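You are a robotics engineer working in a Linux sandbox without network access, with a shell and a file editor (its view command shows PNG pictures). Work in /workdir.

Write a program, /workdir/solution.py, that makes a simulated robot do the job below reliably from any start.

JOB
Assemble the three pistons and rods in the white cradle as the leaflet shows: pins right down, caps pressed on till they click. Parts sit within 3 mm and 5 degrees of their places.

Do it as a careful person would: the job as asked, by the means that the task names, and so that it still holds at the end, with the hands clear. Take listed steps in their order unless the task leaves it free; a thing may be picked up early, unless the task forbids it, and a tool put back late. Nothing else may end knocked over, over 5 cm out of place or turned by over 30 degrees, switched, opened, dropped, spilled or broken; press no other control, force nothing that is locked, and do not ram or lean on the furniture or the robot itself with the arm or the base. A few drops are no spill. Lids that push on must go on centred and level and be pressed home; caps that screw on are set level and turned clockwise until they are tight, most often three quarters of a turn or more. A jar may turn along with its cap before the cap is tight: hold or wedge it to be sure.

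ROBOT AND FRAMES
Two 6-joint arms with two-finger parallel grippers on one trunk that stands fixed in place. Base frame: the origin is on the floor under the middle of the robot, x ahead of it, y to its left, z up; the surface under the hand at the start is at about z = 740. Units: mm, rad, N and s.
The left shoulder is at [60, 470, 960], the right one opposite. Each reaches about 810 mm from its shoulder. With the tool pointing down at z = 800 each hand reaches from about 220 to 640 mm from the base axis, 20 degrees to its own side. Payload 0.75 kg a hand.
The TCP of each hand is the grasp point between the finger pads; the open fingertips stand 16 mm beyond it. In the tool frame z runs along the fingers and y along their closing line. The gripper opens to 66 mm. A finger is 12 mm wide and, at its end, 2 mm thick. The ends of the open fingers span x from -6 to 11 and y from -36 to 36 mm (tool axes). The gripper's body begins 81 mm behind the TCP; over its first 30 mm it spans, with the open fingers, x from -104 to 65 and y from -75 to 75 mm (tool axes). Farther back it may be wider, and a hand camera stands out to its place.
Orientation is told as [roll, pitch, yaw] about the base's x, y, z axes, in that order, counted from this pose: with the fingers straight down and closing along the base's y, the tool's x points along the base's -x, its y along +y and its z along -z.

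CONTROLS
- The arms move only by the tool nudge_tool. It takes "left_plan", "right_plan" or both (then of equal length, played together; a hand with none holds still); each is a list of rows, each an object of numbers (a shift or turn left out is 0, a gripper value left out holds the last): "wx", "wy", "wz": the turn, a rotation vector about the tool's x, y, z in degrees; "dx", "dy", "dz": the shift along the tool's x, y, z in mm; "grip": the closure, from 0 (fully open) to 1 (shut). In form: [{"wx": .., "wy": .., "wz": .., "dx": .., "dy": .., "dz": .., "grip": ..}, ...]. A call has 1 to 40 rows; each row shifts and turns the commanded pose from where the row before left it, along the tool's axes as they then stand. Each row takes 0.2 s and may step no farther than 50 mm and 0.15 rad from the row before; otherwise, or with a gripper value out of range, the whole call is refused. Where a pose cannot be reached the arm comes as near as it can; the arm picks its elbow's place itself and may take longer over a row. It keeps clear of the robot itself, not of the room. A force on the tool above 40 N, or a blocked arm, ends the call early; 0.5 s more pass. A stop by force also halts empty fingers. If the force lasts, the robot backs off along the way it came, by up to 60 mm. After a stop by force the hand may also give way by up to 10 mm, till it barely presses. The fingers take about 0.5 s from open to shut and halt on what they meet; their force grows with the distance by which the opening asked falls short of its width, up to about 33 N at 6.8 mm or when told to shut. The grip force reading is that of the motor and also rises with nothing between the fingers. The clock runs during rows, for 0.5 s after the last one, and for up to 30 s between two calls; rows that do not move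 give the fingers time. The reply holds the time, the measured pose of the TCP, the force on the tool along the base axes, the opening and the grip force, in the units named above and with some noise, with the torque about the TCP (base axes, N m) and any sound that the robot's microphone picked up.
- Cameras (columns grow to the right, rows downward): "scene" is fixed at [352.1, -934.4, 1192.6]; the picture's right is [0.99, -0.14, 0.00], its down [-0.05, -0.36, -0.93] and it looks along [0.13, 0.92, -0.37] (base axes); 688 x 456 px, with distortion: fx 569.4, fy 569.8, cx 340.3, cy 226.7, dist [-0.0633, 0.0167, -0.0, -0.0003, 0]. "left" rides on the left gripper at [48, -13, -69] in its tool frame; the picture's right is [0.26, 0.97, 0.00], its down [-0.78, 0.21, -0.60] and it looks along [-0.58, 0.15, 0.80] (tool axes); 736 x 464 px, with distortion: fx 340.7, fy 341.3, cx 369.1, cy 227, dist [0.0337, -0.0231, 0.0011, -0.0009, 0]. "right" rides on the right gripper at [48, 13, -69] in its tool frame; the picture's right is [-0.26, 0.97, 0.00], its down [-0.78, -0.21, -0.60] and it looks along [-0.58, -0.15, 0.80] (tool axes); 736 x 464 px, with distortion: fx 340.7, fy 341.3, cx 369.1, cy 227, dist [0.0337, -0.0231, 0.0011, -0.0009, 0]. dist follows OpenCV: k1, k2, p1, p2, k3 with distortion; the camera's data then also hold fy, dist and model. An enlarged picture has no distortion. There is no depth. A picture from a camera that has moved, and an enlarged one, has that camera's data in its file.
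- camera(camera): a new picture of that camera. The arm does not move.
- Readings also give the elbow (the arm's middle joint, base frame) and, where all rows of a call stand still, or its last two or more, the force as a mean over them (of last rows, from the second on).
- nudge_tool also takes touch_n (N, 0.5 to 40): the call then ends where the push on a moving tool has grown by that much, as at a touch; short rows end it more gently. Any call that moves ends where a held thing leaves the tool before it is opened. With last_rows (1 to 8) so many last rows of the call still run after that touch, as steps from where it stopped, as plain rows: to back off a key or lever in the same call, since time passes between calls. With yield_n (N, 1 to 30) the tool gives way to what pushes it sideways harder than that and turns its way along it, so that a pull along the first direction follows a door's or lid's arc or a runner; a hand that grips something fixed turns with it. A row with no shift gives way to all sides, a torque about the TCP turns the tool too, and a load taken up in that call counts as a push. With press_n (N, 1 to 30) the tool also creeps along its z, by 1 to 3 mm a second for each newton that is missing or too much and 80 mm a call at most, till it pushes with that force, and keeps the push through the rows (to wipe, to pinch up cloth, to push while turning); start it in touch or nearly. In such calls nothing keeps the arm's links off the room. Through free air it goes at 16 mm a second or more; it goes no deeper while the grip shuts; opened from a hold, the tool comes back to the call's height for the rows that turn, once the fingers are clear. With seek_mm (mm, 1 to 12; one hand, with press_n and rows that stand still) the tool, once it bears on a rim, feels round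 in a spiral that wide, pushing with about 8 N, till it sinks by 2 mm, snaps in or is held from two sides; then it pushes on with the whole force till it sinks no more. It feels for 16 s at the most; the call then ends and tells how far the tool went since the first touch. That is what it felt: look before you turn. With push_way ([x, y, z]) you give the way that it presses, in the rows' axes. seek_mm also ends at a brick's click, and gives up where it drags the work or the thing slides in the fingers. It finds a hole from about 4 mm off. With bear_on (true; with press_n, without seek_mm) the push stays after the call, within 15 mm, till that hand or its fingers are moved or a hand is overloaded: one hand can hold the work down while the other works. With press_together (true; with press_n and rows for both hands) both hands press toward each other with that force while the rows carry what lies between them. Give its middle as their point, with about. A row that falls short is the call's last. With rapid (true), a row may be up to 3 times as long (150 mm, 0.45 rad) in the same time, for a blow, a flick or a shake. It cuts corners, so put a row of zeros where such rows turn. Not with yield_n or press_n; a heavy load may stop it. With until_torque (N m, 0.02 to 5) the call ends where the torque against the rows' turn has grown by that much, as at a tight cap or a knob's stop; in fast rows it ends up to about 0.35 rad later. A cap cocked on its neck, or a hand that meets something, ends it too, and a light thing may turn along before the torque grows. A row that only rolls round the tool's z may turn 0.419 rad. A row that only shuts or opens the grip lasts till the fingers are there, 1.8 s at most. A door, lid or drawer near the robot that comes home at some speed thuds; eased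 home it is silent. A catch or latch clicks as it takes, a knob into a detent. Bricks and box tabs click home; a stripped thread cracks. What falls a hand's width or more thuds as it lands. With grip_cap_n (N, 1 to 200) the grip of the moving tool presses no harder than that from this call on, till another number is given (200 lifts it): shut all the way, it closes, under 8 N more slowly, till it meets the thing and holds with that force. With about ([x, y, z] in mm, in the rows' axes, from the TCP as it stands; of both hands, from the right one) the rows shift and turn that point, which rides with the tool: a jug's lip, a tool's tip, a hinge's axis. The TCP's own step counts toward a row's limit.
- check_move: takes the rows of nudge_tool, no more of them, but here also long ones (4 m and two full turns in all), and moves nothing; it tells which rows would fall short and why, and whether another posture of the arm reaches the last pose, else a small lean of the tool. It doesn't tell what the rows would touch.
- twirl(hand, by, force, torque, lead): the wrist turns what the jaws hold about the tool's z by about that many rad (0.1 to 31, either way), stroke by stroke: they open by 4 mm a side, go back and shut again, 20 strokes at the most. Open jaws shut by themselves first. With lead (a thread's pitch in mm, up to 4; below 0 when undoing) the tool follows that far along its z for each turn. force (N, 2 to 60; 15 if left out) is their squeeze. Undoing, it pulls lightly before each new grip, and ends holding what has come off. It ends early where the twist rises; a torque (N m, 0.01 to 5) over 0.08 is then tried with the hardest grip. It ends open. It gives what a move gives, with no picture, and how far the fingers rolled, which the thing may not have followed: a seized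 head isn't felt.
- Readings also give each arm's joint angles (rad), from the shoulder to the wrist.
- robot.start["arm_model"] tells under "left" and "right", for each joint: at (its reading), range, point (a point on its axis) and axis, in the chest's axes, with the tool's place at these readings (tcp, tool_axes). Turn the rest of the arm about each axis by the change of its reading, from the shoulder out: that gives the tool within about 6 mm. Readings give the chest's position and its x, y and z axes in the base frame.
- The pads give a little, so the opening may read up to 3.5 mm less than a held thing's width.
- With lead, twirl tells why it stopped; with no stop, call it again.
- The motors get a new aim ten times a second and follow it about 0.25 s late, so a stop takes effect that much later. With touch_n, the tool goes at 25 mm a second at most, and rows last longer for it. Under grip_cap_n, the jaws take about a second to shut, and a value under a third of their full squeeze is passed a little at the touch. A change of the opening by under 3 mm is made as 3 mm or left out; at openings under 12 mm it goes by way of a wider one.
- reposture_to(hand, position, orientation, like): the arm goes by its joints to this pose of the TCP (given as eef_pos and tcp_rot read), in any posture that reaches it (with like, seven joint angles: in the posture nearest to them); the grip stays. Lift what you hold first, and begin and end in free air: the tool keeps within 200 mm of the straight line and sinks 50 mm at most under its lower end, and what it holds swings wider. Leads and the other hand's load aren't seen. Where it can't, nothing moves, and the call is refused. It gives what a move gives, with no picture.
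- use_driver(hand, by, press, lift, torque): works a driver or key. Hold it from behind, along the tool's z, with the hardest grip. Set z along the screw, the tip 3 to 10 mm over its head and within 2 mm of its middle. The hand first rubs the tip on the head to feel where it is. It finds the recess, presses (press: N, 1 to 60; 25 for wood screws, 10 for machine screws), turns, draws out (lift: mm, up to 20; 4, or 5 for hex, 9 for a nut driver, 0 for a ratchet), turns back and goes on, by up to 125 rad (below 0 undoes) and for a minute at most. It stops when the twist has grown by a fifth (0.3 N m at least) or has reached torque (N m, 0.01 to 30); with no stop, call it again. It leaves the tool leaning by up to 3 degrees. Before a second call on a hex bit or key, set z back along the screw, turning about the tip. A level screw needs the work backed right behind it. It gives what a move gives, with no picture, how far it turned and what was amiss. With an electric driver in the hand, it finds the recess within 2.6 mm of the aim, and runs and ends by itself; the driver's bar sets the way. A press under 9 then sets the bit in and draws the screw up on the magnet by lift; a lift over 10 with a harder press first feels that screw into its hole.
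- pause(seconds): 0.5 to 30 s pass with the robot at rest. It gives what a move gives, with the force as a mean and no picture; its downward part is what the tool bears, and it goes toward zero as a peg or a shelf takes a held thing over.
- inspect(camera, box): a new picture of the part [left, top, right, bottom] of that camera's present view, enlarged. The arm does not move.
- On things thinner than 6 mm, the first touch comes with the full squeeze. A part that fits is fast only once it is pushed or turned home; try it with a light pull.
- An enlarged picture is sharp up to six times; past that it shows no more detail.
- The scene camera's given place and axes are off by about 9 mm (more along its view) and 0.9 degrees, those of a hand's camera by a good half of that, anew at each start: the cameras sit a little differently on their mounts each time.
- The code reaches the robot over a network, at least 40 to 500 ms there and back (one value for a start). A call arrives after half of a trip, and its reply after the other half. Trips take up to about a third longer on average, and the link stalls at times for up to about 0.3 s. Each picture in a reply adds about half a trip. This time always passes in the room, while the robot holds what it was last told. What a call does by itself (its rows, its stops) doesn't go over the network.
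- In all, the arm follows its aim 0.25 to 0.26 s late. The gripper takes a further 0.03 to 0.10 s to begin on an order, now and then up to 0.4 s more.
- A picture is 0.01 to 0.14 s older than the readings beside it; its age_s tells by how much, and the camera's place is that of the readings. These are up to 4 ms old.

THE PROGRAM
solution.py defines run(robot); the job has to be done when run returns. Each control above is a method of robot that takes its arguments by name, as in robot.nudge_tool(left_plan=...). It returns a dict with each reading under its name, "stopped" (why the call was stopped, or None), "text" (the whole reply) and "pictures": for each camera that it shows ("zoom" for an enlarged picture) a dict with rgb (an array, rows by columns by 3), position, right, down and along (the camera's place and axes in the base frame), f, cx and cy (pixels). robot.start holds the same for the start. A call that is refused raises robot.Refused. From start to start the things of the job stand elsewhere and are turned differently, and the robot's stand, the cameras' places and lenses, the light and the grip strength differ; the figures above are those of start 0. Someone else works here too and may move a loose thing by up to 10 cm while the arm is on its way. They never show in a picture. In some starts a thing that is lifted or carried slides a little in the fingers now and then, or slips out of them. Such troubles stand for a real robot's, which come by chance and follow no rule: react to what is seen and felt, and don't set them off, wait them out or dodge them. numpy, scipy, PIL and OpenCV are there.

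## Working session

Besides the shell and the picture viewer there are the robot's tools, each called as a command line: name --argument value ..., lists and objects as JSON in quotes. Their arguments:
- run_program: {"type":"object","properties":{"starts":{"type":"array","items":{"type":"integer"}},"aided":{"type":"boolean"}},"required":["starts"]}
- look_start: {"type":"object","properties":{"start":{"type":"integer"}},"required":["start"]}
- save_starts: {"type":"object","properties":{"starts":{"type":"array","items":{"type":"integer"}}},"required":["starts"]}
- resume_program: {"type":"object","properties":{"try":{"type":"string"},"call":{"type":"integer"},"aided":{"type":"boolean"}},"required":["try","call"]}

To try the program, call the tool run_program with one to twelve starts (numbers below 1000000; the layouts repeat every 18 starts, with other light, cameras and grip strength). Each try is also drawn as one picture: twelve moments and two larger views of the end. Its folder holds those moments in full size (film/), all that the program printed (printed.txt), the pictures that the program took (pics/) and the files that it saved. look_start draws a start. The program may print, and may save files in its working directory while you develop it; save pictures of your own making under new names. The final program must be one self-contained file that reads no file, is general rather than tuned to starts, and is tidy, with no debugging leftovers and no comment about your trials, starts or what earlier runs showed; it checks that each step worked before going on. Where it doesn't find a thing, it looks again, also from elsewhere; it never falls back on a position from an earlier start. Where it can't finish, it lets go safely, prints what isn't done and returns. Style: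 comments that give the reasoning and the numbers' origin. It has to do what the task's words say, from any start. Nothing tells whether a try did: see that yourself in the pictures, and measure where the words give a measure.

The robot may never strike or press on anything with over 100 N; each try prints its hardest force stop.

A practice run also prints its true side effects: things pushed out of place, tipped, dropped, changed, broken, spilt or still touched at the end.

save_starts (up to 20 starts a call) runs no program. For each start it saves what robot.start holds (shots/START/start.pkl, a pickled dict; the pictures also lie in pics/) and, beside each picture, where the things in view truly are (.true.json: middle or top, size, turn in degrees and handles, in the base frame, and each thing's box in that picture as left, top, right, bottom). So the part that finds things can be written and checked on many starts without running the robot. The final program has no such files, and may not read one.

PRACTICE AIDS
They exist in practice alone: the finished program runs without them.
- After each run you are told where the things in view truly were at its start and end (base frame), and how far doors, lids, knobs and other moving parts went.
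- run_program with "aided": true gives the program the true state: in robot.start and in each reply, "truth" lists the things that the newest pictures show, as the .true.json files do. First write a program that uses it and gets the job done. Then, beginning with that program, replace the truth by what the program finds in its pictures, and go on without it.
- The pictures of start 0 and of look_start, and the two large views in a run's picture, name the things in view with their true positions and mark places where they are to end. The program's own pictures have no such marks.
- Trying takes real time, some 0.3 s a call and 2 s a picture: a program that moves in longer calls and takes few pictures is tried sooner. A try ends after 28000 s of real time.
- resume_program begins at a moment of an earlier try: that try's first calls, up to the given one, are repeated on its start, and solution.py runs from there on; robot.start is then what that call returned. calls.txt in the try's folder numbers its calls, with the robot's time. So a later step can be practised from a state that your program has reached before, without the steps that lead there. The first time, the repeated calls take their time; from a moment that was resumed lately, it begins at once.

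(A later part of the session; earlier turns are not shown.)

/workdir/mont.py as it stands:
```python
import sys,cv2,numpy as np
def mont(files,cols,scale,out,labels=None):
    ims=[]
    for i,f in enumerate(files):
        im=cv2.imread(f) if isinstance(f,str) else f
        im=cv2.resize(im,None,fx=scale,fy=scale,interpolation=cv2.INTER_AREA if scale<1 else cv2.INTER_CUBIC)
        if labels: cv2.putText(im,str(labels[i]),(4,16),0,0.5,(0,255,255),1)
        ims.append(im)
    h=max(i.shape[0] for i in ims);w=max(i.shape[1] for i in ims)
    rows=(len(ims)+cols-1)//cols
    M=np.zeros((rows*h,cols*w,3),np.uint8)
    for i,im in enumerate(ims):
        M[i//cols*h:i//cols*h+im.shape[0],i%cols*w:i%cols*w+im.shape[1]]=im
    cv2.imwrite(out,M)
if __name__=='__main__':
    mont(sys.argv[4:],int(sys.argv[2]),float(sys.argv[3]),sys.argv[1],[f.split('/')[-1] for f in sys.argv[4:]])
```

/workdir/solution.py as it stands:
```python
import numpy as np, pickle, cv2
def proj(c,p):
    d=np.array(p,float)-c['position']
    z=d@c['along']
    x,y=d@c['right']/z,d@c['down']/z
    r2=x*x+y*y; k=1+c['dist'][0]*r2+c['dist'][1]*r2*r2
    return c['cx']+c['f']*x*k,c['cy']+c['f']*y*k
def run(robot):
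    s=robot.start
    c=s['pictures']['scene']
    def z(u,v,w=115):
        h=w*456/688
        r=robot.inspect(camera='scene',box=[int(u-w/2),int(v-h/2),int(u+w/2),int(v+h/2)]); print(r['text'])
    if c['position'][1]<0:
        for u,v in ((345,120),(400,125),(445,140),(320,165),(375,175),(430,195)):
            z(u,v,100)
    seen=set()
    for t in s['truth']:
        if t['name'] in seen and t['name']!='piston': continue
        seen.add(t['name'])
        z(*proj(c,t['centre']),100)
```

```bash
cd /workdir; mkdir -p src; cat > src/kin.py <<'E'
import numpy as np, cv2, pickle
from scipy.spatial.transform import Rotation

DOWN = np.diag([-1.0, 1.0, -1.0])
def rotv(v): return cv2.Rodrigues(np.asarray(v, float))[0]
def logr(R): return Rotation.from_matrix(R).as_rotvec()
def rx(a): return rotv([a, 0, 0])
def ry(a): return rotv([0, a, 0])
def rz(a): return rotv([0, 0, a])
def pose(R=None, p=(0, 0, 0)):
    T = np.eye(4)
    if R is not None: T[:3, :3] = R
    T[:3, 3] = p
    return T
def inv(T): return pose(T[:3, :3].T, -T[:3, :3].T @ T[:3, 3])
def apply(T, P): return np.asarray(P, float) @ T[:3, :3].T + T[:3, 3]
UPPER, BEND, FORE, HAND = 305.85, 0.19595, 300.0, 199.7
SIDE = {'left': 1, 'right': -1}
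def shoulder(h): return np.array([60.0, 470.0 * SIDE[h], 960.0])
FLANGE = np.array([[0., 0, 1], [0, 1, 0], [-1, 0, 0]])
def fk(h, q):
    s = -SIDE[h]
    R = rz(s * q[0])
    p = shoulder(h) + R @ ry(q[1] + BEND) @ [0, 0, UPPER]
    R = R @ ry(q[1] + q[2] - np.pi / 2)
    p = p + R[:, 0] * FORE
    R = R @ rx(s * q[3]) @ ry(q[4]) @ rx(s * q[5]) @ FLANGE
    return pose(R, p + R[:, 2] * HAND)
def wrist_reach(h, T): return np.linalg.norm(T[:3, 3] - T[:3, 2] * HAND - shoulder(h))
def ik(h, T):
    s = -SIDE[h]
    w = T[:3, 3] - T[:3, 2] * HAND - shoulder(h)
    L = min(np.linalg.norm(w), UPPER + FORE - 1e-6)
    az = np.arctan2(w[1], w[0])
    e = np.arccos((L * L - UPPER ** 2 - FORE ** 2) / (2 * UPPER * FORE))
    a = np.arctan2(np.hypot(w[0], w[1]), w[2]) - np.arctan2(FORE * np.sin(e), UPPER + FORE * np.cos(e))
    q1, q2 = a - BEND, e + BEND
    M = (rz(az) @ ry(q1 + q2 - np.pi / 2)).T @ T[:3, :3] @ FLANGE.T
    return np.array([s * az, q1, q2, s * np.arctan2(M[1, 0], -M[2, 0]), np.arccos(np.clip(M[0, 0], -1, 1)), s * np.arctan2(M[0, 1], M[0, 2])])
def read_pose(r, h): return pose(Rotation.from_euler('xyz', r[h + '_tcp_rot']).as_matrix() @ DOWN, r[h + '_eef_pos'])
def read_q(r, h): return np.delete(np.array(r[h + '_joint angles']), 2)
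def lean(az, tilt, roll=0): return rz(az) @ ry(-tilt) @ DOWN @ rz(roll)
def rows_between(A, B, step=30, turn=0.1, n=None):
    rv = logr(A[:3, :3].T @ B[:3, :3]); d = B[:3, 3] - A[:3, 3]
    n = n or int(max(1, np.ceil(np.linalg.norm(d) / step), np.ceil(np.linalg.norm(rv) / turn)))
    rows = []
    for i in range(n):
        v = (A[:3, :3] @ rotv(rv * i / n)).T @ d / n
        rows.append(dict(zip(('dx', 'dy', 'dz', 'wx', 'wy', 'wz'), map(float, [*v, *np.degrees(rv / n)]))))
    return rows
E
cat > t1.py <<'E'
import sys; sys.path.insert(0,'src')
from kin import *
np.set_printoptions(precision=3,suppress=True,linewidth=160)
for s in range(4):
  d=pickle.load(open(f'shots/{s}/start.pkl','rb'))
  for h in ('left','right'):
    q=read_q(d,h);T=read_pose(d,h);F=fk(h,q)
    c=d['pictures'][h];C=pose(np.c_[c['right'],c['down'],c['along']],c['position'])
    print(h,F[:3,3]-T[:3,3],logr(F[:3,:3].T@T[:3,:3]),ik(h,T)-q,(inv(T)@C)[:3].ravel())
E
python3 t1.py
cat > exp.py <<'E'
def run(robot):
    np.set_printoptions(precision=3,suppress=True,linewidth=200)
    s=robot.start; log=[]
    cmd={h:read_pose(s,h) for h in SIDE}
    def rep(h,r,tag=''):
        T=read_pose(r,h)
        print(tag,h,'t',r['t'],'dp',np.round(T[:3,3]-cmd[h][:3,3],1),'dq(mrad)',np.round(1000*(read_q(r,h)-ik(h,cmd[h]))),'F',r[h+'_ft_force'],r['stopped'], 'q',read_q(r,h) if tag=='go' else '')
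        log.append((tag,h,cmd[h].copy(),{k:v for k,v in r.items() if k!='pictures'}))
    def go(h,T,tag='go',**k):
        r=robot.nudge_tool(**{h+'_plan':rows_between(cmd[h],T,**k)}); cmd[h]=T; rep(h,r,tag); return r
    h='right'
    T=pose(lean(0.6,0.5),[520,-100,900])
    go(h,T)
    for i in range(3): rep(h,robot.pause(seconds=1.0),'pause')
    for i in range(3): go(h,T,'zero')
    for ax in range(3):
        for d in [1,1,1,1,1,1,-1,-1,-1,-1,-1,-1,-1,-1,-1,-1,1,1,1,1]:
            T=T.copy();T[ax,3]+=d*1.0
            go(h,T,f'ax{ax} {d:2d}')
    r=robot.reposture_to(hand=h,position=[450,-150,900],orientation=[0,0,0]); cmd[h]=pose(DOWN,[450,-150,900]); print(r['text']); rep(h,r,'go')
    go(h,cmd[h],'zero')
    go(h,pose(DOWN,[450,-150,920]))
    r=robot.check_move(right_plan=[dict(dx=-300)]); print(r)
    pickle.dump(log,open('log.pkl','wb'))
E
cat src/kin.py exp.py > solution.py
```

```text
left [-0.194 -0.35   0.415] [-0.002  0.    -0.001] [-0.     0.001  0.    -0.002 -0.001  0.001] [  0.258  -0.775  -0.576  47.729   0.966   0.207   0.153 -12.679   0.001  -0.596   0.803 -68.89 ]
right [-0.466  0.145  0.294] [-0.    -0.001 -0.   ] [-0.    -0.     0.001 -0.001 -0.002 -0.001] [ -0.256  -0.777  -0.575  47.94    0.967  -0.205  -0.153  12.423   0.001  -0.595   0.803 -68.584]
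left [-0.396 -0.328 -0.524] [-0.001 -0.002 -0.002] [-0.    -0.    -0.001 -0.002  0.001  0.002] [  0.255  -0.776  -0.577  47.858   0.967   0.204   0.152 -12.745  -0.001  -0.597   0.803 -68.556]
right [-0.123 -0.074 -0.389] [-0.002 -0.001  0.   ] [-0.    -0.001  0.001 -0.    -0.002  0.   ] [ -0.257  -0.775  -0.577  47.851   0.966  -0.207  -0.152  12.613  -0.001  -0.596   0.803 -68.949]
left [-0.589 -0.301 -0.246] [-0.001 -0.001 -0.001] [-0.001  0.001 -0.002 -0.001  0.001 -0.   ] [  0.256  -0.775  -0.578  48.018   0.967   0.205   0.153 -12.778   0.     -0.598   0.802 -68.425]
right [ 0.067 -0.138  0.321] [ 0.002 -0.     0.001] [ 0.001  0.001 -0.001 -0.001  0.001  0.002] [ -0.257  -0.775  -0.577  47.91    0.966  -0.207  -0.153  12.381  -0.001  -0.597   0.802 -69.017]
left [-0.512  0.57  -0.155] [ 0.001 -0.002  0.   ] [ 0.001  0.001 -0.002 -0.001 -0.001  0.001] [  0.255  -0.777  -0.576  47.974   0.967   0.204   0.152 -12.634  -0.001  -0.596   0.803 -68.625]
right [ 0.76  -0.288  0.507] [-0.  0. -0.] [ 0.001 -0.     0.002  0.    -0.002  0.001] [ -0.257  -0.776  -0.575  47.571   0.966  -0.206  -0.154  12.32    0.001  -0.596   0.803 -68.887]
```

run_program --starts '[0]'

```text
start 0: the program ran to its end; ended at 62 s after 71 calls; force stops 0; side effects: none; picture: runs/005_start0/film.png
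truly, at the start (base frame, mm): piston middle [571.0, 422.0, 779.0], turned -83.0 degrees; connecting rod middle [641.0, -169.0, 748.0], turned -83.0 degrees; gudgeon pin middle [445.0, 344.0, 763.0], turned -83.0 degrees; piston middle [582.0, 332.0, 779.0], turned -83.0 degrees; connecting rod middle [696.0, -252.0, 748.0], turned -97.0 degrees; gudgeon pin middle [451.0, 296.0, 763.0], turned -83.0 degrees; piston middle [593.0, 243.0, 779.0], turned -83.0 degrees; connecting rod middle [640.0, -374.0, 748.0], turned -62.0 degrees; gudgeon pin middle [457.0, 249.0, 763.0], turned -83.0 degrees; big-end cap middle [388.0, -166.0, 748.0], turned -94.0 degrees; big-end cap middle [579.0, -249.0, 748.0], turned -90.0 degrees; big-end cap middle [518.0, -374.0, 748.0], turned -107.0 degrees
truly, at the end (base frame, mm): piston middle [571.0, 422.0, 779.0], turned -83.0 degrees; connecting rod middle [641.0, -169.0, 748.0], turned -83.0 degrees; gudgeon pin middle [445.0, 344.0, 763.0], turned -83.0 degrees; piston middle [582.0, 332.0, 779.0], turned -83.0 degrees; connecting rod middle [696.0, -252.0, 748.0], turned -97.0 degrees; gudgeon pin middle [451.0, 296.0, 763.0], turned -83.0 degrees; piston middle [593.0, 243.0, 779.0], turned -83.0 degrees; connecting rod middle [640.0, -374.0, 748.0], turned -62.0 degrees; gudgeon pin middle [457.0, 249.0, 763.0], turned -83.0 degrees; big-end cap middle [388.0, -166.0, 748.0], turned -94.0 degrees; big-end cap middle [579.0, -249.0, 748.0], turned -90.0 degrees; big-end cap middle [518.0, -374.0, 748.0], turned -107.0 degrees; leaflet middle [811.0, 43.0, 873.0], turned -81.0 degrees
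 [-3. 11. 11. 11.  4. -5.] F [-0.5, -0.9, -1.9] None q 
ax2 -1 right t 51.2 dp [-2.7 -2.4 -9. ] dq(mrad) [-3. 10. 10. 11.  3. -5.] F [1.5, 2.2, -2.0] None q 
ax2 -1 right t 52.0 dp [-2.2 -1.9 -7.7] dq(mrad) [-3.  8.  9. 11.  3. -6.] F [2.9, 1.5, -0.7] None q 
ax2 -1 right t 52.8 dp [-1.9 -1.7 -6.5] dq(mrad) [-3.  7.  7. 11.  3. -6.] F [2.4, 2.0, -0.9] None q 
ax2 -1 right t 53.6 dp [-1.7 -1.5 -5.4] dq(mrad) [-3.  6.  6. 11.  4. -6.] F [1.9, 1.2, -0.5] None q 
ax2 -1 right t 54.5 dp [-1.6 -0.9 -4.3] dq(mrad) [-3.  5.  4. 12.  3. -6.] F [1.9, 0.5, -0.4] None q 
ax2 -1 right t 55.3 dp [-0.9 -0.5 -2.9] dq(mrad) [-3.  3.  3. 12. -0. -7.] F [1.6, 1.7, 0.3] None q 
ax2  1 right t 56.1 dp [-0.7 -0.4 -3.8] dq(mrad) [-3.  5.  4. 12. -3. -6.] F [3.5, 2.5, -0.3] None q 
ax2  1 right t 56.9 dp [-0.7 -0.4 -4.8] dq(mrad) [-3.  6.  6. 11. -5. -6.] F [3.4, 1.9, -0.5] None q 
ax2  1 right t 57.7 dp [-1.  -0.6 -5.9] dq(mrad) [-3.  7.  5. 11. -6. -6.] F [5.5, 2.5, -1.4] None q 
ax2  1 right t 58.5 dp [-2.  -1.7 -7.7] dq(mrad) [-3.  8.  9. 11. -1. -6.] F [1.8, 0.1, -1.1] None q 
t: 60.0
left_eef_pos: [434.2, 390.3, 1003.3]
left_tcp_rot: [0.006, 0.021, -0.002]
left_ft_force: [-2.2, 0.7, -0.3]
left_torque: [-0.05, -0.05, 0.02]
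left_gripper_width: 66.0
left_grip_force: 0.1
left_joint angles: [0.211, 0.106, 0.0, 1.628, 0.0, 1.429, 0.208]
left_elbow: [148.8, 450.9, 1252.0]
right_eef_pos: [446.0, -153.0, 890.8]
right_tcp_rot: [-0.017, 0.014, 0.007]
right_ft_force: [-8.4, -7.2, -0.9]
right_torque: [-0.01, -0.05, 0.14]
right_gripper_width: 66.0
right_grip_force: 0.2
right_joint angles: [0.689, 0.59, 0.0, 1.269, -0.005, 1.304, 0.682]
right_elbow: [226.9, -332.0, 1176.0]
chest position: [-0.2, 0.0, 959.9]
chest axes: [[1.0, 0.0, 0.0], [0.0, 1.0, 0.0], [0.0, 0.0, 1.0]]
go right t 60.0 dp [-4.  -3.  -9.2] dq(mrad) [ 2.  7. 18. -5. -4. -5.] F [-8.4, -7.2, -0.9] None q [ 0.689  0.59   1.269 -0.005  1.304  0.682]
zero right t 60.8 dp [-4.2 -3.1 -9.2] dq(mrad) [ 2.  7. 18. -3. -2. -3.] F [-8.1, -7.0, 0.0] None q 
go right t 61.6 dp [ -4.3  -3.4 -17.3] dq(mrad) [ 2. 25. 17. -3. -2. -1.] F [-3.4, -2.5, -2.0] None q [ 0.689  0.59   1.23  -0.003  1.361  0.686]
{'stopped': None, 'text': 'right hand would fall short: row 1 (row 1: the arm is stretched; short by 200.0 mm and 0.0 rad; no clear posture reaches the last pose from here)', 'right hand would fall short': 'row 1 (row 1: the arm is stretched; short by 200.0 mm and 0.0 rad; no clear posture reaches the last pose from here)', 'pictures': {}}
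```

```bash
cd /workdir; head -64 runs/005_start0/printed.txt | cut -c1-150; ls runs/005_start0
```

```text
go right t 2.2 dp [-0.8  0.5  1.4] dq(mrad) [ 1. -3. -3.  6.  6.  6.] F [3.9, 1.9, 2.1] None q [ 0.693  0.574  1.344 -0.061  0.726  0.138]
pause right t 3.8 dp [-0.7  1.3  1.7] dq(mrad) [ 1. -3. -3.  8.  4.  2.] F [3.2, 3.7, 1.4] None q 
pause right t 5.4 dp [-0.7  1.2  1.7] dq(mrad) [ 1. -3. -3.  8.  4.  2.] F [3.0, 3.2, 1.8] None q 
pause right t 7.0 dp [-0.7  1.2  1.7] dq(mrad) [ 1. -3. -3.  8.  4.  2.] F [2.5, 3.1, 1.7] None q 
zero right t 7.8 dp [-0.7  1.2  1.7] dq(mrad) [ 1. -3. -3.  8.  4.  2.] F [3.1, 3.1, 0.8] None q 
zero right t 8.7 dp [-0.7  1.2  1.7] dq(mrad) [ 1. -3. -3.  8.  4.  2.] F [3.2, 3.7, 1.4] None q 
zero right t 9.5 dp [-0.7  1.2  1.7] dq(mrad) [ 1. -3. -3.  8.  4.  2.] F [3.5, 3.4, 2.3] None q 
ax0  1 right t 10.3 dp [-1.7  1.2  1.7] dq(mrad) [ 2. -5.  1.  7.  2.  5.] F [2.8, 2.0, 1.5] None q 
ax0  1 right t 11.1 dp [-3.1  1.2  1.5] dq(mrad) [ 3. -8.  8.  7.  2.  4.] F [-4.3, -2.2, 0.2] None q 
ax0  1 right t 11.9 dp [-4.4  0.8  0.8] dq(mrad) [ 5. -8. 12.  6.  2.  6.] F [-8.2, -6.6, 0.2] None q 
ax0  1 right t 12.8 dp [-4.9  0.5 -0.1] dq(mrad) [ 4. -9. 15.  9. -0.  3.] F [-8.1, -5.5, -0.1] None q 
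ax0  1 right t 13.7 dp [-4.9  0.7 -0.1] dq(mrad) [  3. -11.  16.   8.   0.   2.] F [-8.4, -5.0, 0.2] None q 
ax0  1 right t 14.5 dp [-4.6  1.2  0.4] dq(mrad) [ 4. -9. 12.  9. -1.  2.] F [-8.1, -6.7, -0.5] None q 
ax0 -1 right t 15.3 dp [-3.1  1.6  0.7] dq(mrad) [ 3. -5.  8. 10.  0.  0.] F [-0.7, 0.6, 1.4] None q 
ax0 -1 right t 16.1 dp [-2.1  1.6  0.7] dq(mrad) [ 2. -2.  3. 11.  2. -1.] F [1.4, 2.0, 1.6] None q 
ax0 -1 right t 16.9 dp [-0.8  1.5  1. ] dq(mrad) [ 1.  1. -2. 12.  4. -3.] F [3.1, 2.8, 1.4] None q 
ax0 -1 right t 17.7 dp [-0.4  1.4  0.1] dq(mrad) [-1.  3. -5. 13.  4. -5.] F [4.9, 2.7, 1.0] None q 
ax0 -1 right t 18.6 dp [-0.4  0.5 -2.5] dq(mrad) [-2.  6. -3. 12.  4. -7.] F [5.9, 4.4, 0.5] None q 
ax0 -1 right t 19.4 dp [-0.2 -0.6 -4.2] dq(mrad) [ -3.   8.  -1.  13.   4. -10.] F [7.2, 4.4, 0.5] None q 
ax0 -1 right t 20.2 dp [ 0.4 -0.8 -5.1] dq(mrad) [ -5.  11.  -5.  12.   5. -10.] F [7.5, 5.8, -0.3] None q 
ax0 -1 right t 21.0 dp [ 0.2 -2.3 -7.7] dq(mrad) [ -6.  14.  -1.  13.   4. -10.] F [9.0, 6.8, -2.2] None q 
ax0 -1 right t 21.8 dp [ 1.1 -2.4 -8.2] dq(mrad) [-7. 16. -3. 11.  4. -9.] F [9.1, 6.8, -1.4] None q 
ax0 -1 right t 22.6 dp [  1.  -2. -10.] dq(mrad) [-7. 19. -3. 12.  1. -7.] F [8.8, 7.0, -1.7] None q 
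ax0  1 right t 23.5 dp [  0.  -2. -10.] dq(mrad) [-5. 16.  2. 11. -1. -5.] F [7.7, 5.6, -1.8] None q 
ax0  1 right t 24.3 dp [ -1.3  -2.3 -10.2] dq(mrad) [-4. 14.  6. 10.  0. -5.] F [1.2, 1.3, -3.1] None q 
ax0  1 right t 25.1 dp [ -2.6  -2.7 -10.5] dq(mrad) [-3. 11. 11.  9. -2. -3.] F [-1.5, -1.2, -2.3] None q 
ax0  1 right t 25.9 dp [-3.  -2.2 -8.7] dq(mrad) [-1.  8. 11.  8.  3. -1.] F [-3.8, -3.1, -2.5] None q 
ax1  1 right t 26.7 dp [-2.9 -3.1 -8.4] dq(mrad) [-3.  6. 12.  9.  1. -3.] F [-2.1, -0.7, -2.6] None q 
ax1  1 right t 27.5 dp [-2.4 -3.9 -7.6] dq(mrad) [-4.  4. 14. 10.  0. -5.] F [-3.8, -2.9, -2.9] None q 
ax1  1 right t 28.4 dp [-1.5 -4.1 -6. ] dq(mrad) [-6.  2. 13. 11.  0. -7.] F [-5.5, -4.5, -1.6] None q 
ax1  1 right t 29.2 dp [-0.9 -4.3 -4.2] dq(mrad) [-8. -0. 14. 12.  1. -9.] F [-5.0, -5.9, -1.1] None q 
ax1  1 right t 30.0 dp [-0.7 -4.4 -3.1] dq(mrad) [-7. -2. 14. 13. -1. -9.] F [-5.4, -5.7, -1.2] None q 
ax1  1 right t 30.8 dp [-0.2 -4.4 -1.6] dq(mrad) [ -9.  -5.  12.  12.  -1. -10.] F [-6.7, -6.6, -0.6] None q 
ax1 -1 right t 31.6 dp [-0.1 -3.3 -1.5] dq(mrad) [-7. -2.  9. 11.  1. -8.] F [-6.7, -6.6, -0.2] None q 
ax1 -1 right t 32.4 dp [-0.1 -2.3 -1.5] dq(mrad) [-6. -0.  5. 10.  3. -6.] F [-4.7, -5.1, 0.4] None q 
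ax1 -1 right t 33.2 dp [-0.1 -1.3 -1.5] dq(mrad) [-4.  2.  1.  9.  4. -4.] F [-0.6, -1.8, 0.0] None q 
ax1 -1 right t 34.1 dp [ 0.2  0.  -1.3] dq(mrad) [-2.  4. -3.  8.  4. -2.] F [2.9, 2.7, 0.1] None q 
ax1 -1 right t 34.9 dp [ 0.2  1.1 -1.3] dq(mrad) [-1.  6. -7.  9.  4.  0.] F [4.7, 4.0, 0.5] None q 
ax1 -1 right t 35.7 dp [-0.6  1.7 -2.8] dq(mrad) [ 1.  8. -5.  9.  4.  1.] F [4.5, 5.2, 0.8] None q 
ax1 -1 right t 36.5 dp [-1.5  2.1 -4.2] dq(mrad) [ 2. 11. -5.  8.  5.  2.] F [5.4, 6.7, 0.0] None q 
ax1 -1 right t 37.3 dp [-2.1  2.9 -5.7] dq(mrad) [ 4. 13. -4.  9.  4.  2.] F [6.1, 6.4, -1.7] None q 
ax1 -1 right t 38.1 dp [-1.8  1.8 -7. ] dq(mrad) [ 1. 15. -5. 10.  4.  1.] F [6.0, 7.3, -0.7] None q 
ax1 -1 right t 39.0 dp [-2.8  2.  -8.7] dq(mrad) [ 3. 17. -2.  9.  3.  3.] F [8.4, 7.2, -2.1] None q 
ax1  1 right t 39.8 dp [-2.8  1.  -8.7] dq(mrad) [ 1. 15.  1. 10.  2.  1.] F [4.2, 4.4, -2.8] None q 
ax1  1 right t 40.6 dp [-2.8  0.  -8.7] dq(mrad) [-0. 13.  5. 11. -0. -1.] F [4.6, 3.8, -2.1] None q 
ax1  1 right t 41.4 dp [-3.1 -1.3 -9. ] dq(mrad) [-2. 11.  9. 12.  0. -3.] F [-2.5, -1.2, -2.8] None q 
ax1  1 right t 42.2 dp [-2.7 -2.  -8.1] dq(mrad) [-3.  8.  9. 13.  4. -6.] F [-2.5, -3.0, -2.0] None q 
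ax2  1 right t 43.0 dp [-2.7 -2.  -9. ] dq(mrad) [-3. 10. 10. 13.  1. -5.] F [-3.8, -3.3, -1.6] None q 
ax2  1 right t 43.9 dp [ -2.7  -2.  -10. ] dq(mrad) [-3. 11. 11. 13. -2. -5.] F [1.0, -0.8, -2.3] None q 
ax2  1 right t 44.7 dp [ -3.1  -2.3 -11.2] dq(mrad) [-3. 12. 13. 12. -0. -5.] F [1.0, 0.2, -3.6] None q 
ax2  1 right t 45.5 dp [ -3.6  -2.9 -12.4] dq(mrad) [-3. 13. 14. 12. -1. -4.] F [1.2, 0.5, -2.9] None q 
ax2  1 right t 46.3 dp [ -3.6  -2.9 -13.4] dq(mrad) [-3. 15. 16. 12. -3. -4.] F [1.6, 0.9, -2.5] None q 
ax2  1 right t 47.1 dp [ -4.1  -3.5 -14.9] dq(mrad) [-3. 16. 17. 12. -1. -6.] F [0.1, -0.3, -3.5] None q 
ax2 -1 right t 47.9 dp [ -4.1  -3.5 -13.9] dq(mrad) [-3. 15. 16. 12.  1. -6.] F [0.8, 1.6, -3.5] None q 
ax2 -1 right t 48.8 dp [ -4.   -3.4 -12.8] dq(mrad) [-3. 13. 14. 12.  4. -4.] F [2.1, 1.0, -3.9] None q 
ax2 -1 right t 49.6 dp [ -3.4  -3.  -11.7] dq(mrad) [-3. 12. 13. 10.  3. -5.] F [1.0, 0.6, -3.6] None q 
ax2 -1 right t 50.4 dp [ -3.2  -2.9 -10.6] dq(mrad) [-3. 11. 11. 11.  4. -5.] F [-0.5, -0.9, -1.9] None q 
ax2 -1 right t 51.2 dp [-2.7 -2.4 -9. ] dq(mrad) [-3. 10. 10. 11.  3. -5.] F [1.5, 2.2, -2.0] None q 
ax2 -1 right t 52.0 dp [-2.2 -1.9 -7.7] dq(mrad) [-3.  8.  9. 11.  3. -6.] F [2.9, 1.5, -0.7] None q 
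ax2 -1 right t 52.8 dp [-1.9 -1.7 -6.5] dq(mrad) [-3.  7.  7. 11.  3. -6.] F [2.4, 2.0, -0.9] None q 
ax2 -1 right t 53.6 dp [-1.7 -1.5 -5.4] dq(mrad) [-3.  6.  6. 11.  4. -6.] F [1.9, 1.2, -0.5] None q 
ax2 -1 right t 54.5 dp [-1.6 -0.9 -4.3] dq(mrad) [-3.  5.  4. 12.  3. -6.] F [1.9, 0.5, -0.4] None q 
ax2 -1 right t 55.3 dp [-0.9 -0.5 -2.9] dq(mrad) [-3.  3.  3. 12. -0. -7.] F [1.6, 1.7, 0.3] None q 
ax2  1 right t 56.1 dp [-0.7 -0.4 -3.8] dq(mrad) [-3.  5.  4. 12. -3. -6.] F [3.5, 2.5, -0.3] None q 
calls.txt
film
film.png
log.pkl
pics
printed.txt
solution.py
```

```bash
cd /workdir; cat > src/expbase.py <<'E'
def cam_of(c): return pose(np.c_[c['right'], c['down'], c['along']], c['position'])
MOUNT={h:pose(Rotation.from_matrix(np.array([[0.2565*s,-0.776,-0.5763],[0.9665,0.206*s,0.1527*s],[0,-0.5965,0.8028]])).as_matrix(),[47.9,-12.6*s,-68.7]) for h,s in SIDE.items()}
class X:
    def __init__(s,robot):
        s.r=robot; s.cmd={}; s.n=0; s.log=[]; s.last=robot.start
        for h in SIDE:
            T=read_pose(robot.start,h); s.repost(h,T)
    def call(s,name,**k):
        r=getattr(s.r,name)(**k); s.n+=1
        if 't' in r: s.last=r
        s.log.append(dict(n=s.n,name=name,args=k,cmd={h:v.copy() for h,v in s.cmd.items()},r={a:b for a,b in r.items() if a!='pictures'},last={a:b for a,b in s.last.items() if a!='pictures'}))
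        if r['stopped']: print('STOP',s.n,r['text'])
        return r
    def repost(s,h,T):
        s.cmd[h]=T
        return s.call('reposture_to',hand=h,position=[float(v) for v in T[:3,3]],orientation=[float(v) for v in Rotation.from_matrix(T[:3,:3]@DOWN).as_euler('xyz')])
    def go(s,h,T,grip=None,**k):
        assert wrist_reach(h,T)<604,(h,T[:3,3],wrist_reach(h,T))
        qa,qb=ik(h,s.cmd[h]),ik(h,T)
        n=int(max(1,np.ceil(np.abs(qb-qa).max()/0.07)))
        while True:
            P=[fk(h,qa+(qb-qa)*i/n) for i in range(n+1)]
            rows=[rows_between(a,b,n=1)[0] for a,b in zip(P,P[1:])]
            if all(np.linalg.norm([r['dx'],r['dy'],r['dz']])<40 and np.linalg.norm([r['wx'],r['wy'],r['wz']])<8 for r in rows): break
            n+=1
        if grip is not None: rows[0]['grip']=grip
        s.cmd[h]=T
        for i in range(0,n,40): r=s.call('nudge_tool',**{h+'_plan':rows[i:i+40]},**k)
        if 'reach' in r['text']: print(r['text'])
        return r
    def grip(s,h,g): return s.call('nudge_tool',**{h+'_plan':[dict(grip=g)]})
    def pic(s,c): return s.call('camera',camera=c)
    def zoom(s,c,p,w,T=None):
        k=s.r.start['pictures'][c]
        C=cam_of(k) if c=='scene' else read_pose(s.last,c)@MOUNT[c]
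        d=apply(inv(C),p); x=d[:2]/d[2]; r2=x@x; x=x*(1+k['dist'][0]*r2+k['dist'][1]*r2*r2)
        H,W=k['rgb'].shape[:2]; u=k['cx']+k['f']*x[0]; v=k['cy']+k['f']*x[1]
        w=min(W,max(W/6,w*k['f']/d[2])); h=w*H/W
        u=np.clip(u,w/2,W-w/2); v=np.clip(v,h/2,H-h/2)
        return s.call('inspect',camera=c,box=[int(u-w/2),int(v-h/2),int(u+w/2),int(v+h/2)])
    def save(s): pickle.dump(s.log,open('log.pkl','wb'))
E
cat > exp.py <<'E'
def run(robot):
    x=X(robot)
    L=np.array([[456,-68,768.],[444,24,768],[433,119,768]]); ax=np.array([0.9925,0.122,0])
    x.go('right',pose(lean(0.2,0.0),[380,-100,880]),grip=1.0); x.pic('right'); x.zoom('scene',[380,-100,930],200)
    x.go('right',pose(lean(0.1,0.0),[400,-40,830])); x.pic('right'); x.zoom('right',L[0],150); x.zoom('right',L[1],150)
    x.go('right',pose(lean(0.12,0.0),[540,-130,820])); x.pic('right'); x.zoom('right',L[0]+200*ax,130); x.zoom('right',[641,-169,748],170)
    x.go('right',pose(lean(0.5,0.0,1.2),[540,-130,850]))
    x.go('right',pose(lean(0.3,0.6,2.6),[620,-80,860])); x.pic('right'); x.zoom('right',L[0]+200*ax,150); x.zoom('right',L[0]+100*ax,250)
    x.go('right',pose(lean(0.35,0.7,2.6),[530,10,890])); x.pic('right'); x.zoom('right',L[1]+20*ax,150); x.zoom('right',L[1]+190*ax,150)
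    x.go('right',pose(lean(0.1,0.6,2.7),[650,-200,850])); x.pic('right'); x.zoom('right',[641,-169,748],170); x.zoom('right',[579,-249,748],100)
    x.go('right',pose(lean(0.1,0.6,2.7),[650,-370,830])); x.pic('right'); x.zoom('right',[640,-374,748],170)
    x.go('right',pose(lean(0.1,0.6,2.7),[540,-370,830])); x.pic('right'); x.zoom('right',[518,-374,748],90)
    x.go('right',pose(lean(0.1,0.0,1.57),[500,-300,850]),grip=0.0); x.zoom('scene',[500,-300,930],330); x.zoom('scene',[500,-300,870],140)
    x.go('right',pose(lean(-0.1,0.0,0),[500,-300,850])); x.zoom('scene',[500,-300,930],330); x.zoom('scene',[500,-300,870],140)
    x.go('right',pose(lean(0.3,0.5,0),[560,-400,800])); x.pic('right'); x.zoom('right',[640,-374,748],130)
    x.go('right',pose(lean(0.3,0.0,0),[350,-350,900]))
    x.go('left',pose(lean(0.1,0.0,0),[500,330,880]),grip=1.0); x.pic('left'); x.zoom('left',[582,332,779],130); x.zoom('left',[571,422,779],130)
    x.go('left',pose(lean(0.12,0.7,0),[530,420,800])); x.pic('left'); x.zoom('left',[571,422,779],130)
    x.go('left',pose(lean(0.12,0.7,0),[530,400,900]))
    x.go('left',pose(lean(0.12,0.6,-2.6),[600,350,900])); x.pic('left'); x.zoom('left',[582,332,779],130);x.zoom('left',[571,422,779],130)
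    x.go('left',pose(lean(0.12,0.6,-2.6),[470,310,860])); x.pic('left'); x.zoom('left',[451,296,779],60)
    x.go('left',pose(lean(-0.3,0.6,-2.6),[600,150,870])); x.pic('left'); x.zoom('left',L[2]+190*ax,150); x.zoom('left',[593,243,779],130)
    x.go('left',pose(lean(-0.3,0.0,0),[500,150,860]))
    x.go('left',pose(lean(-0.5,0.4,0),[560,130,820])); x.pic('left'); x.zoom('left',L[2]+190*ax,150); x.zoom('left',L[1]+190*ax,150)
    x.go('left',pose(lean(-0.5,0.0,0),[400,300,950]))
    for i in range(3):
        x.zoom('scene',L[i]+190*ax,130); x.zoom('scene',L[i]+40*ax,130)
    x.save()
E
cat src/kin.py src/expbase.py exp.py > solution.py
cat > dry.py <<'E'
import pickle,sys,numpy as np
import solution as S
class R:
    def __init__(s): s.start=pickle.load(open(f'shots/{sys.argv[1] if len(sys.argv)>1 else 0}/start.pkl','rb'))
    def __getattr__(s,n): return lambda **k: dict(s.start)
g=S.X.go
def go(s,h,T,**k):
    q=S.ik(h,T); print(h,np.round(T[:3,3]),round(S.wrist_reach(h,T)),np.round(q,2),'LIMIT' if abs(q[5])>3 else '') if len(sys.argv)>2 or abs(q[5])>3 else 0
    return g(s,h,T,**k)
S.X.go=go
S.run(R())
E
python3 dry.py 0 v
```

```text
right [ 380. -100.  880.] 504 [0.86 0.55 1.37 0.   1.21 0.66] 
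right [400. -40. 830.] 553 [0.9  0.83 1.04 0.   1.27 0.8 ] 
right [ 540. -130.  820.] 591 [0.62 1.06 0.64 0.   1.45 0.5 ] 
right [ 540. -130.  850.] 595 [0.62 1.04 0.57 0.   1.53 1.32] 
right [620. -80. 860.] 580 [ 0.67  0.97  0.79 -0.28  0.84  3.1 ] LIMIT
right [530.  10. 890.] 565 [ 0.9   0.86  0.94 -0.49  0.78 -2.88] 
right [ 650. -200.  850.] 546 [ 0.5   0.83  1.09 -0.35  0.69 -2.97] 
right [ 650. -370.  830.] 487 [ 0.18  0.67  1.47 -0.12  0.4   2.88] 
right [ 540. -370.  830.] 380 [ 0.24  0.4   1.98 -0.45  0.18 -3.03] LIMIT
right [ 500. -300.  850.] 480 [0.37 0.54 1.51 0.   1.1  1.84] 
right [ 500. -300.  850.] 480 [0.37 0.54 1.51 0.   1.1  0.47] 
right [ 560. -400.  800.] 411 [ 0.1   0.52  1.85  0.33  0.3  -0.49] 
right [ 350. -350.  900.] 344 [0.39 0.   2.13 0.   1.01 0.09] 
left [500. 330. 880.] 477 [ 0.31  0.46  1.52 -0.    1.15  0.41] 
left [530. 420. 800.] 349 [ 0.19  0.45  2.11 -2.03  0.22  2.28] 
left [530. 400. 900.] 365 [ 0.24  0.21  2.05 -0.82  0.32  1.07] 
left [600. 350. 900.] 460 [ 0.3   0.45  1.61 -0.44  0.57 -2.95] 
left [470. 310. 860.] 351 [ 0.53  0.25  2.1  -0.9   0.45 -2.27] 
left [600. 150. 870.] 524 [ 0.59  0.71  1.25 -0.28  0.62  3.07] LIMIT
left [500. 150. 860.] 553 [ 0.63  0.78  1.04 -0.    1.33  0.33] 
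left [560. 130. 820.] 529 [ 0.61  0.79  1.21 -0.06  0.74  0.15] 
left [400. 300. 950.] 425 [ 0.46  0.13  1.78 -0.    1.23 -0.04] 
```

```bash
cd /workdir; python3 - <<'E'
s=open('exp.py').read()
s=s.replace("lean(0.3,0.6,2.6),[620,-80,860]","lean(0.3,0.6,-3.3),[620,-80,860]").replace("lean(0.5,0.0,1.2),[540,-130,850]","lean(0.5,0.0,-1.2),[530,-130,850]")
s=s.replace("lean(0.35,0.7,2.6)","lean(0.35,0.7,-3.3)").replace("lean(0.1,0.6,2.7),[650,-200","lean(0.1,0.6,-3.3),[650,-200").replace("lean(0.1,0.6,2.7),[650,-370","lean(0.1,0.5,-3.0),[650,-370").replace("lean(0.1,0.6,2.7),[540,-370","lean(0.1,0.4,-3.0),[530,-370")
s=s.replace("lean(0.1,0.0,1.57)","lean(0.1,0.0,-1.57)").replace("lean(0.3,0.5,0),[560,-400,800]","lean(0.2,0.4,0),[560,-400,800]")
s=s.replace("lean(0.12,0.7,0),[530,420,800]","lean(-0.05,0.45,0),[515,420,810]").replace("lean(0.12,0.7,0),[530,400,900]","lean(-0.05,0.45,0),[530,400,900]")
s=s.replace("lean(-0.3,0.6,-2.6)","lean(-0.3,0.6,-2.4)").replace("lean(0.12,0.6,-2.6),[470,310,860]","lean(-0.2,0.45,-2.6),[470,310,860]")
open('exp.py','w').write(s)
E
cat src/kin.py src/expbase.py exp.py > solution.py; python3 dry.py 0 v
```

```text
right [ 380. -100.  880.] 504 [0.86 0.55 1.37 0.   1.21 0.66] 
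right [400. -40. 830.] 553 [0.9  0.83 1.04 0.   1.27 0.8 ] 
right [ 540. -130.  820.] 591 [0.62 1.06 0.64 0.   1.45 0.5 ] 
right [ 530. -130.  850.] 587 [ 0.63  0.97  0.7   0.    1.47 -1.07] 
right [620. -80. 860.] 580 [ 0.67  0.97  0.79 -0.28  0.84 -2.8 ] 
right [530.  10. 890.] 565 [ 0.9   0.86  0.94 -0.49  0.78 -2.5 ] 
right [ 650. -200.  850.] 546 [ 0.5   0.83  1.09 -0.35  0.69 -2.69] 
right [ 650. -370.  830.] 505 [ 0.18  0.71  1.37 -0.07  0.57 -2.87] 
right [ 530. -370.  830.] 407 [ 0.23  0.42  1.86 -0.11  0.46 -2.78] 
right [ 500. -300.  850.] 480 [ 0.37  0.54  1.51  0.    1.1  -1.3 ] 
right [ 500. -300.  850.] 480 [0.37 0.54 1.51 0.   1.1  0.47] 
right [ 560. -400.  800.] 428 [ 0.13  0.54  1.77  0.07  0.43 -0.13] 
right [ 350. -350.  900.] 344 [0.39 0.   2.13 0.   1.01 0.09] 
left [500. 330. 880.] 477 [ 0.31  0.46  1.52 -0.    1.15  0.41] 
left [515. 420. 810.] 372 [ 0.12  0.4   2.01 -0.11  0.28  0.18] 
left [530. 400. 900.] 407 [ 0.17  0.25  1.86 -0.09  0.58  0.19] 
left [600. 350. 900.] 460 [ 0.3   0.45  1.61 -0.44  0.57 -2.95] 
left [470. 310. 860.] 364 [ 0.41  0.24  2.05 -0.23  0.42  3.  ] LIMIT
left [600. 150. 870.] 524 [ 0.59  0.71  1.25 -0.28  0.62  2.87] 
left [500. 150. 860.] 553 [ 0.63  0.78  1.04 -0.    1.33  0.33] 
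left [560. 130. 820.] 529 [ 0.61  0.79  1.21 -0.06  0.74  0.15] 
left [400. 300. 950.] 425 [ 0.46  0.13  1.78 -0.    1.23 -0.04] 
```

run_program --starts '[0]'

```text
start 0: the program ran to its end; ended at 102 s after 76 calls; force stops 0; side effects: none; picture: runs/006_start0/film.png
truly, at the start (base frame, mm): piston middle [571.0, 422.0, 779.0], turned -83.0 degrees; connecting rod middle [641.0, -169.0, 748.0], turned -83.0 degrees; gudgeon pin middle [445.0, 344.0, 763.0], turned -83.0 degrees; piston middle [582.0, 332.0, 779.0], turned -83.0 degrees; connecting rod middle [696.0, -252.0, 748.0], turned -97.0 degrees; gudgeon pin middle [451.0, 296.0, 763.0], turned -83.0 degrees; piston middle [593.0, 243.0, 779.0], turned -83.0 degrees; connecting rod middle [640.0, -374.0, 748.0], turned -62.0 degrees; gudgeon pin middle [457.0, 249.0, 763.0], turned -83.0 degrees; big-end cap middle [388.0, -166.0, 748.0], turned -94.0 degrees; big-end cap middle [579.0, -249.0, 748.0], turned -90.0 degrees; big-end cap middle [518.0, -374.0, 748.0], turned -107.0 degrees
truly, at the end (base frame, mm): piston middle [571.0, 422.0, 779.0], turned -83.0 degrees; connecting rod middle [641.0, -169.0, 748.0], turned -83.0 degrees; piston middle [582.0, 332.0, 779.0], turned -83.0 degrees; connecting rod middle [696.0, -252.0, 748.0], turned -97.0 degrees; gudgeon pin middle [451.0, 296.0, 763.0], turned -83.0 degrees; piston middle [593.0, 243.0, 779.0], turned -83.0 degrees; connecting rod middle [640.0, -374.0, 748.0], turned -62.0 degrees; gudgeon pin middle [457.0, 249.0, 763.0], turned -83.0 degrees; big-end cap middle [388.0, -166.0, 748.0], turned -94.0 degrees; big-end cap middle [579.0, -249.0, 748.0], turned -90.0 degrees; big-end cap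 middle [518.0, -374.0, 748.0], turned -107.0 degrees
```

```bash
cd /workdir; head -20 runs/006_start0/printed.txt; python3 -c "
from mont import *
import glob
fs=sorted(glob.glob('runs/006_start0/pics/*.png'))[3:]
print(len(fs))
mont(fs[:28],5,0.53,'viz/m1.png',[f.split('/')[-1] for f in fs])
fs=fs[28:]
mont(fs,5,0.53,'viz/m2.png',[f.split('/')[-1] for f in fs])"
```

```text
49
```

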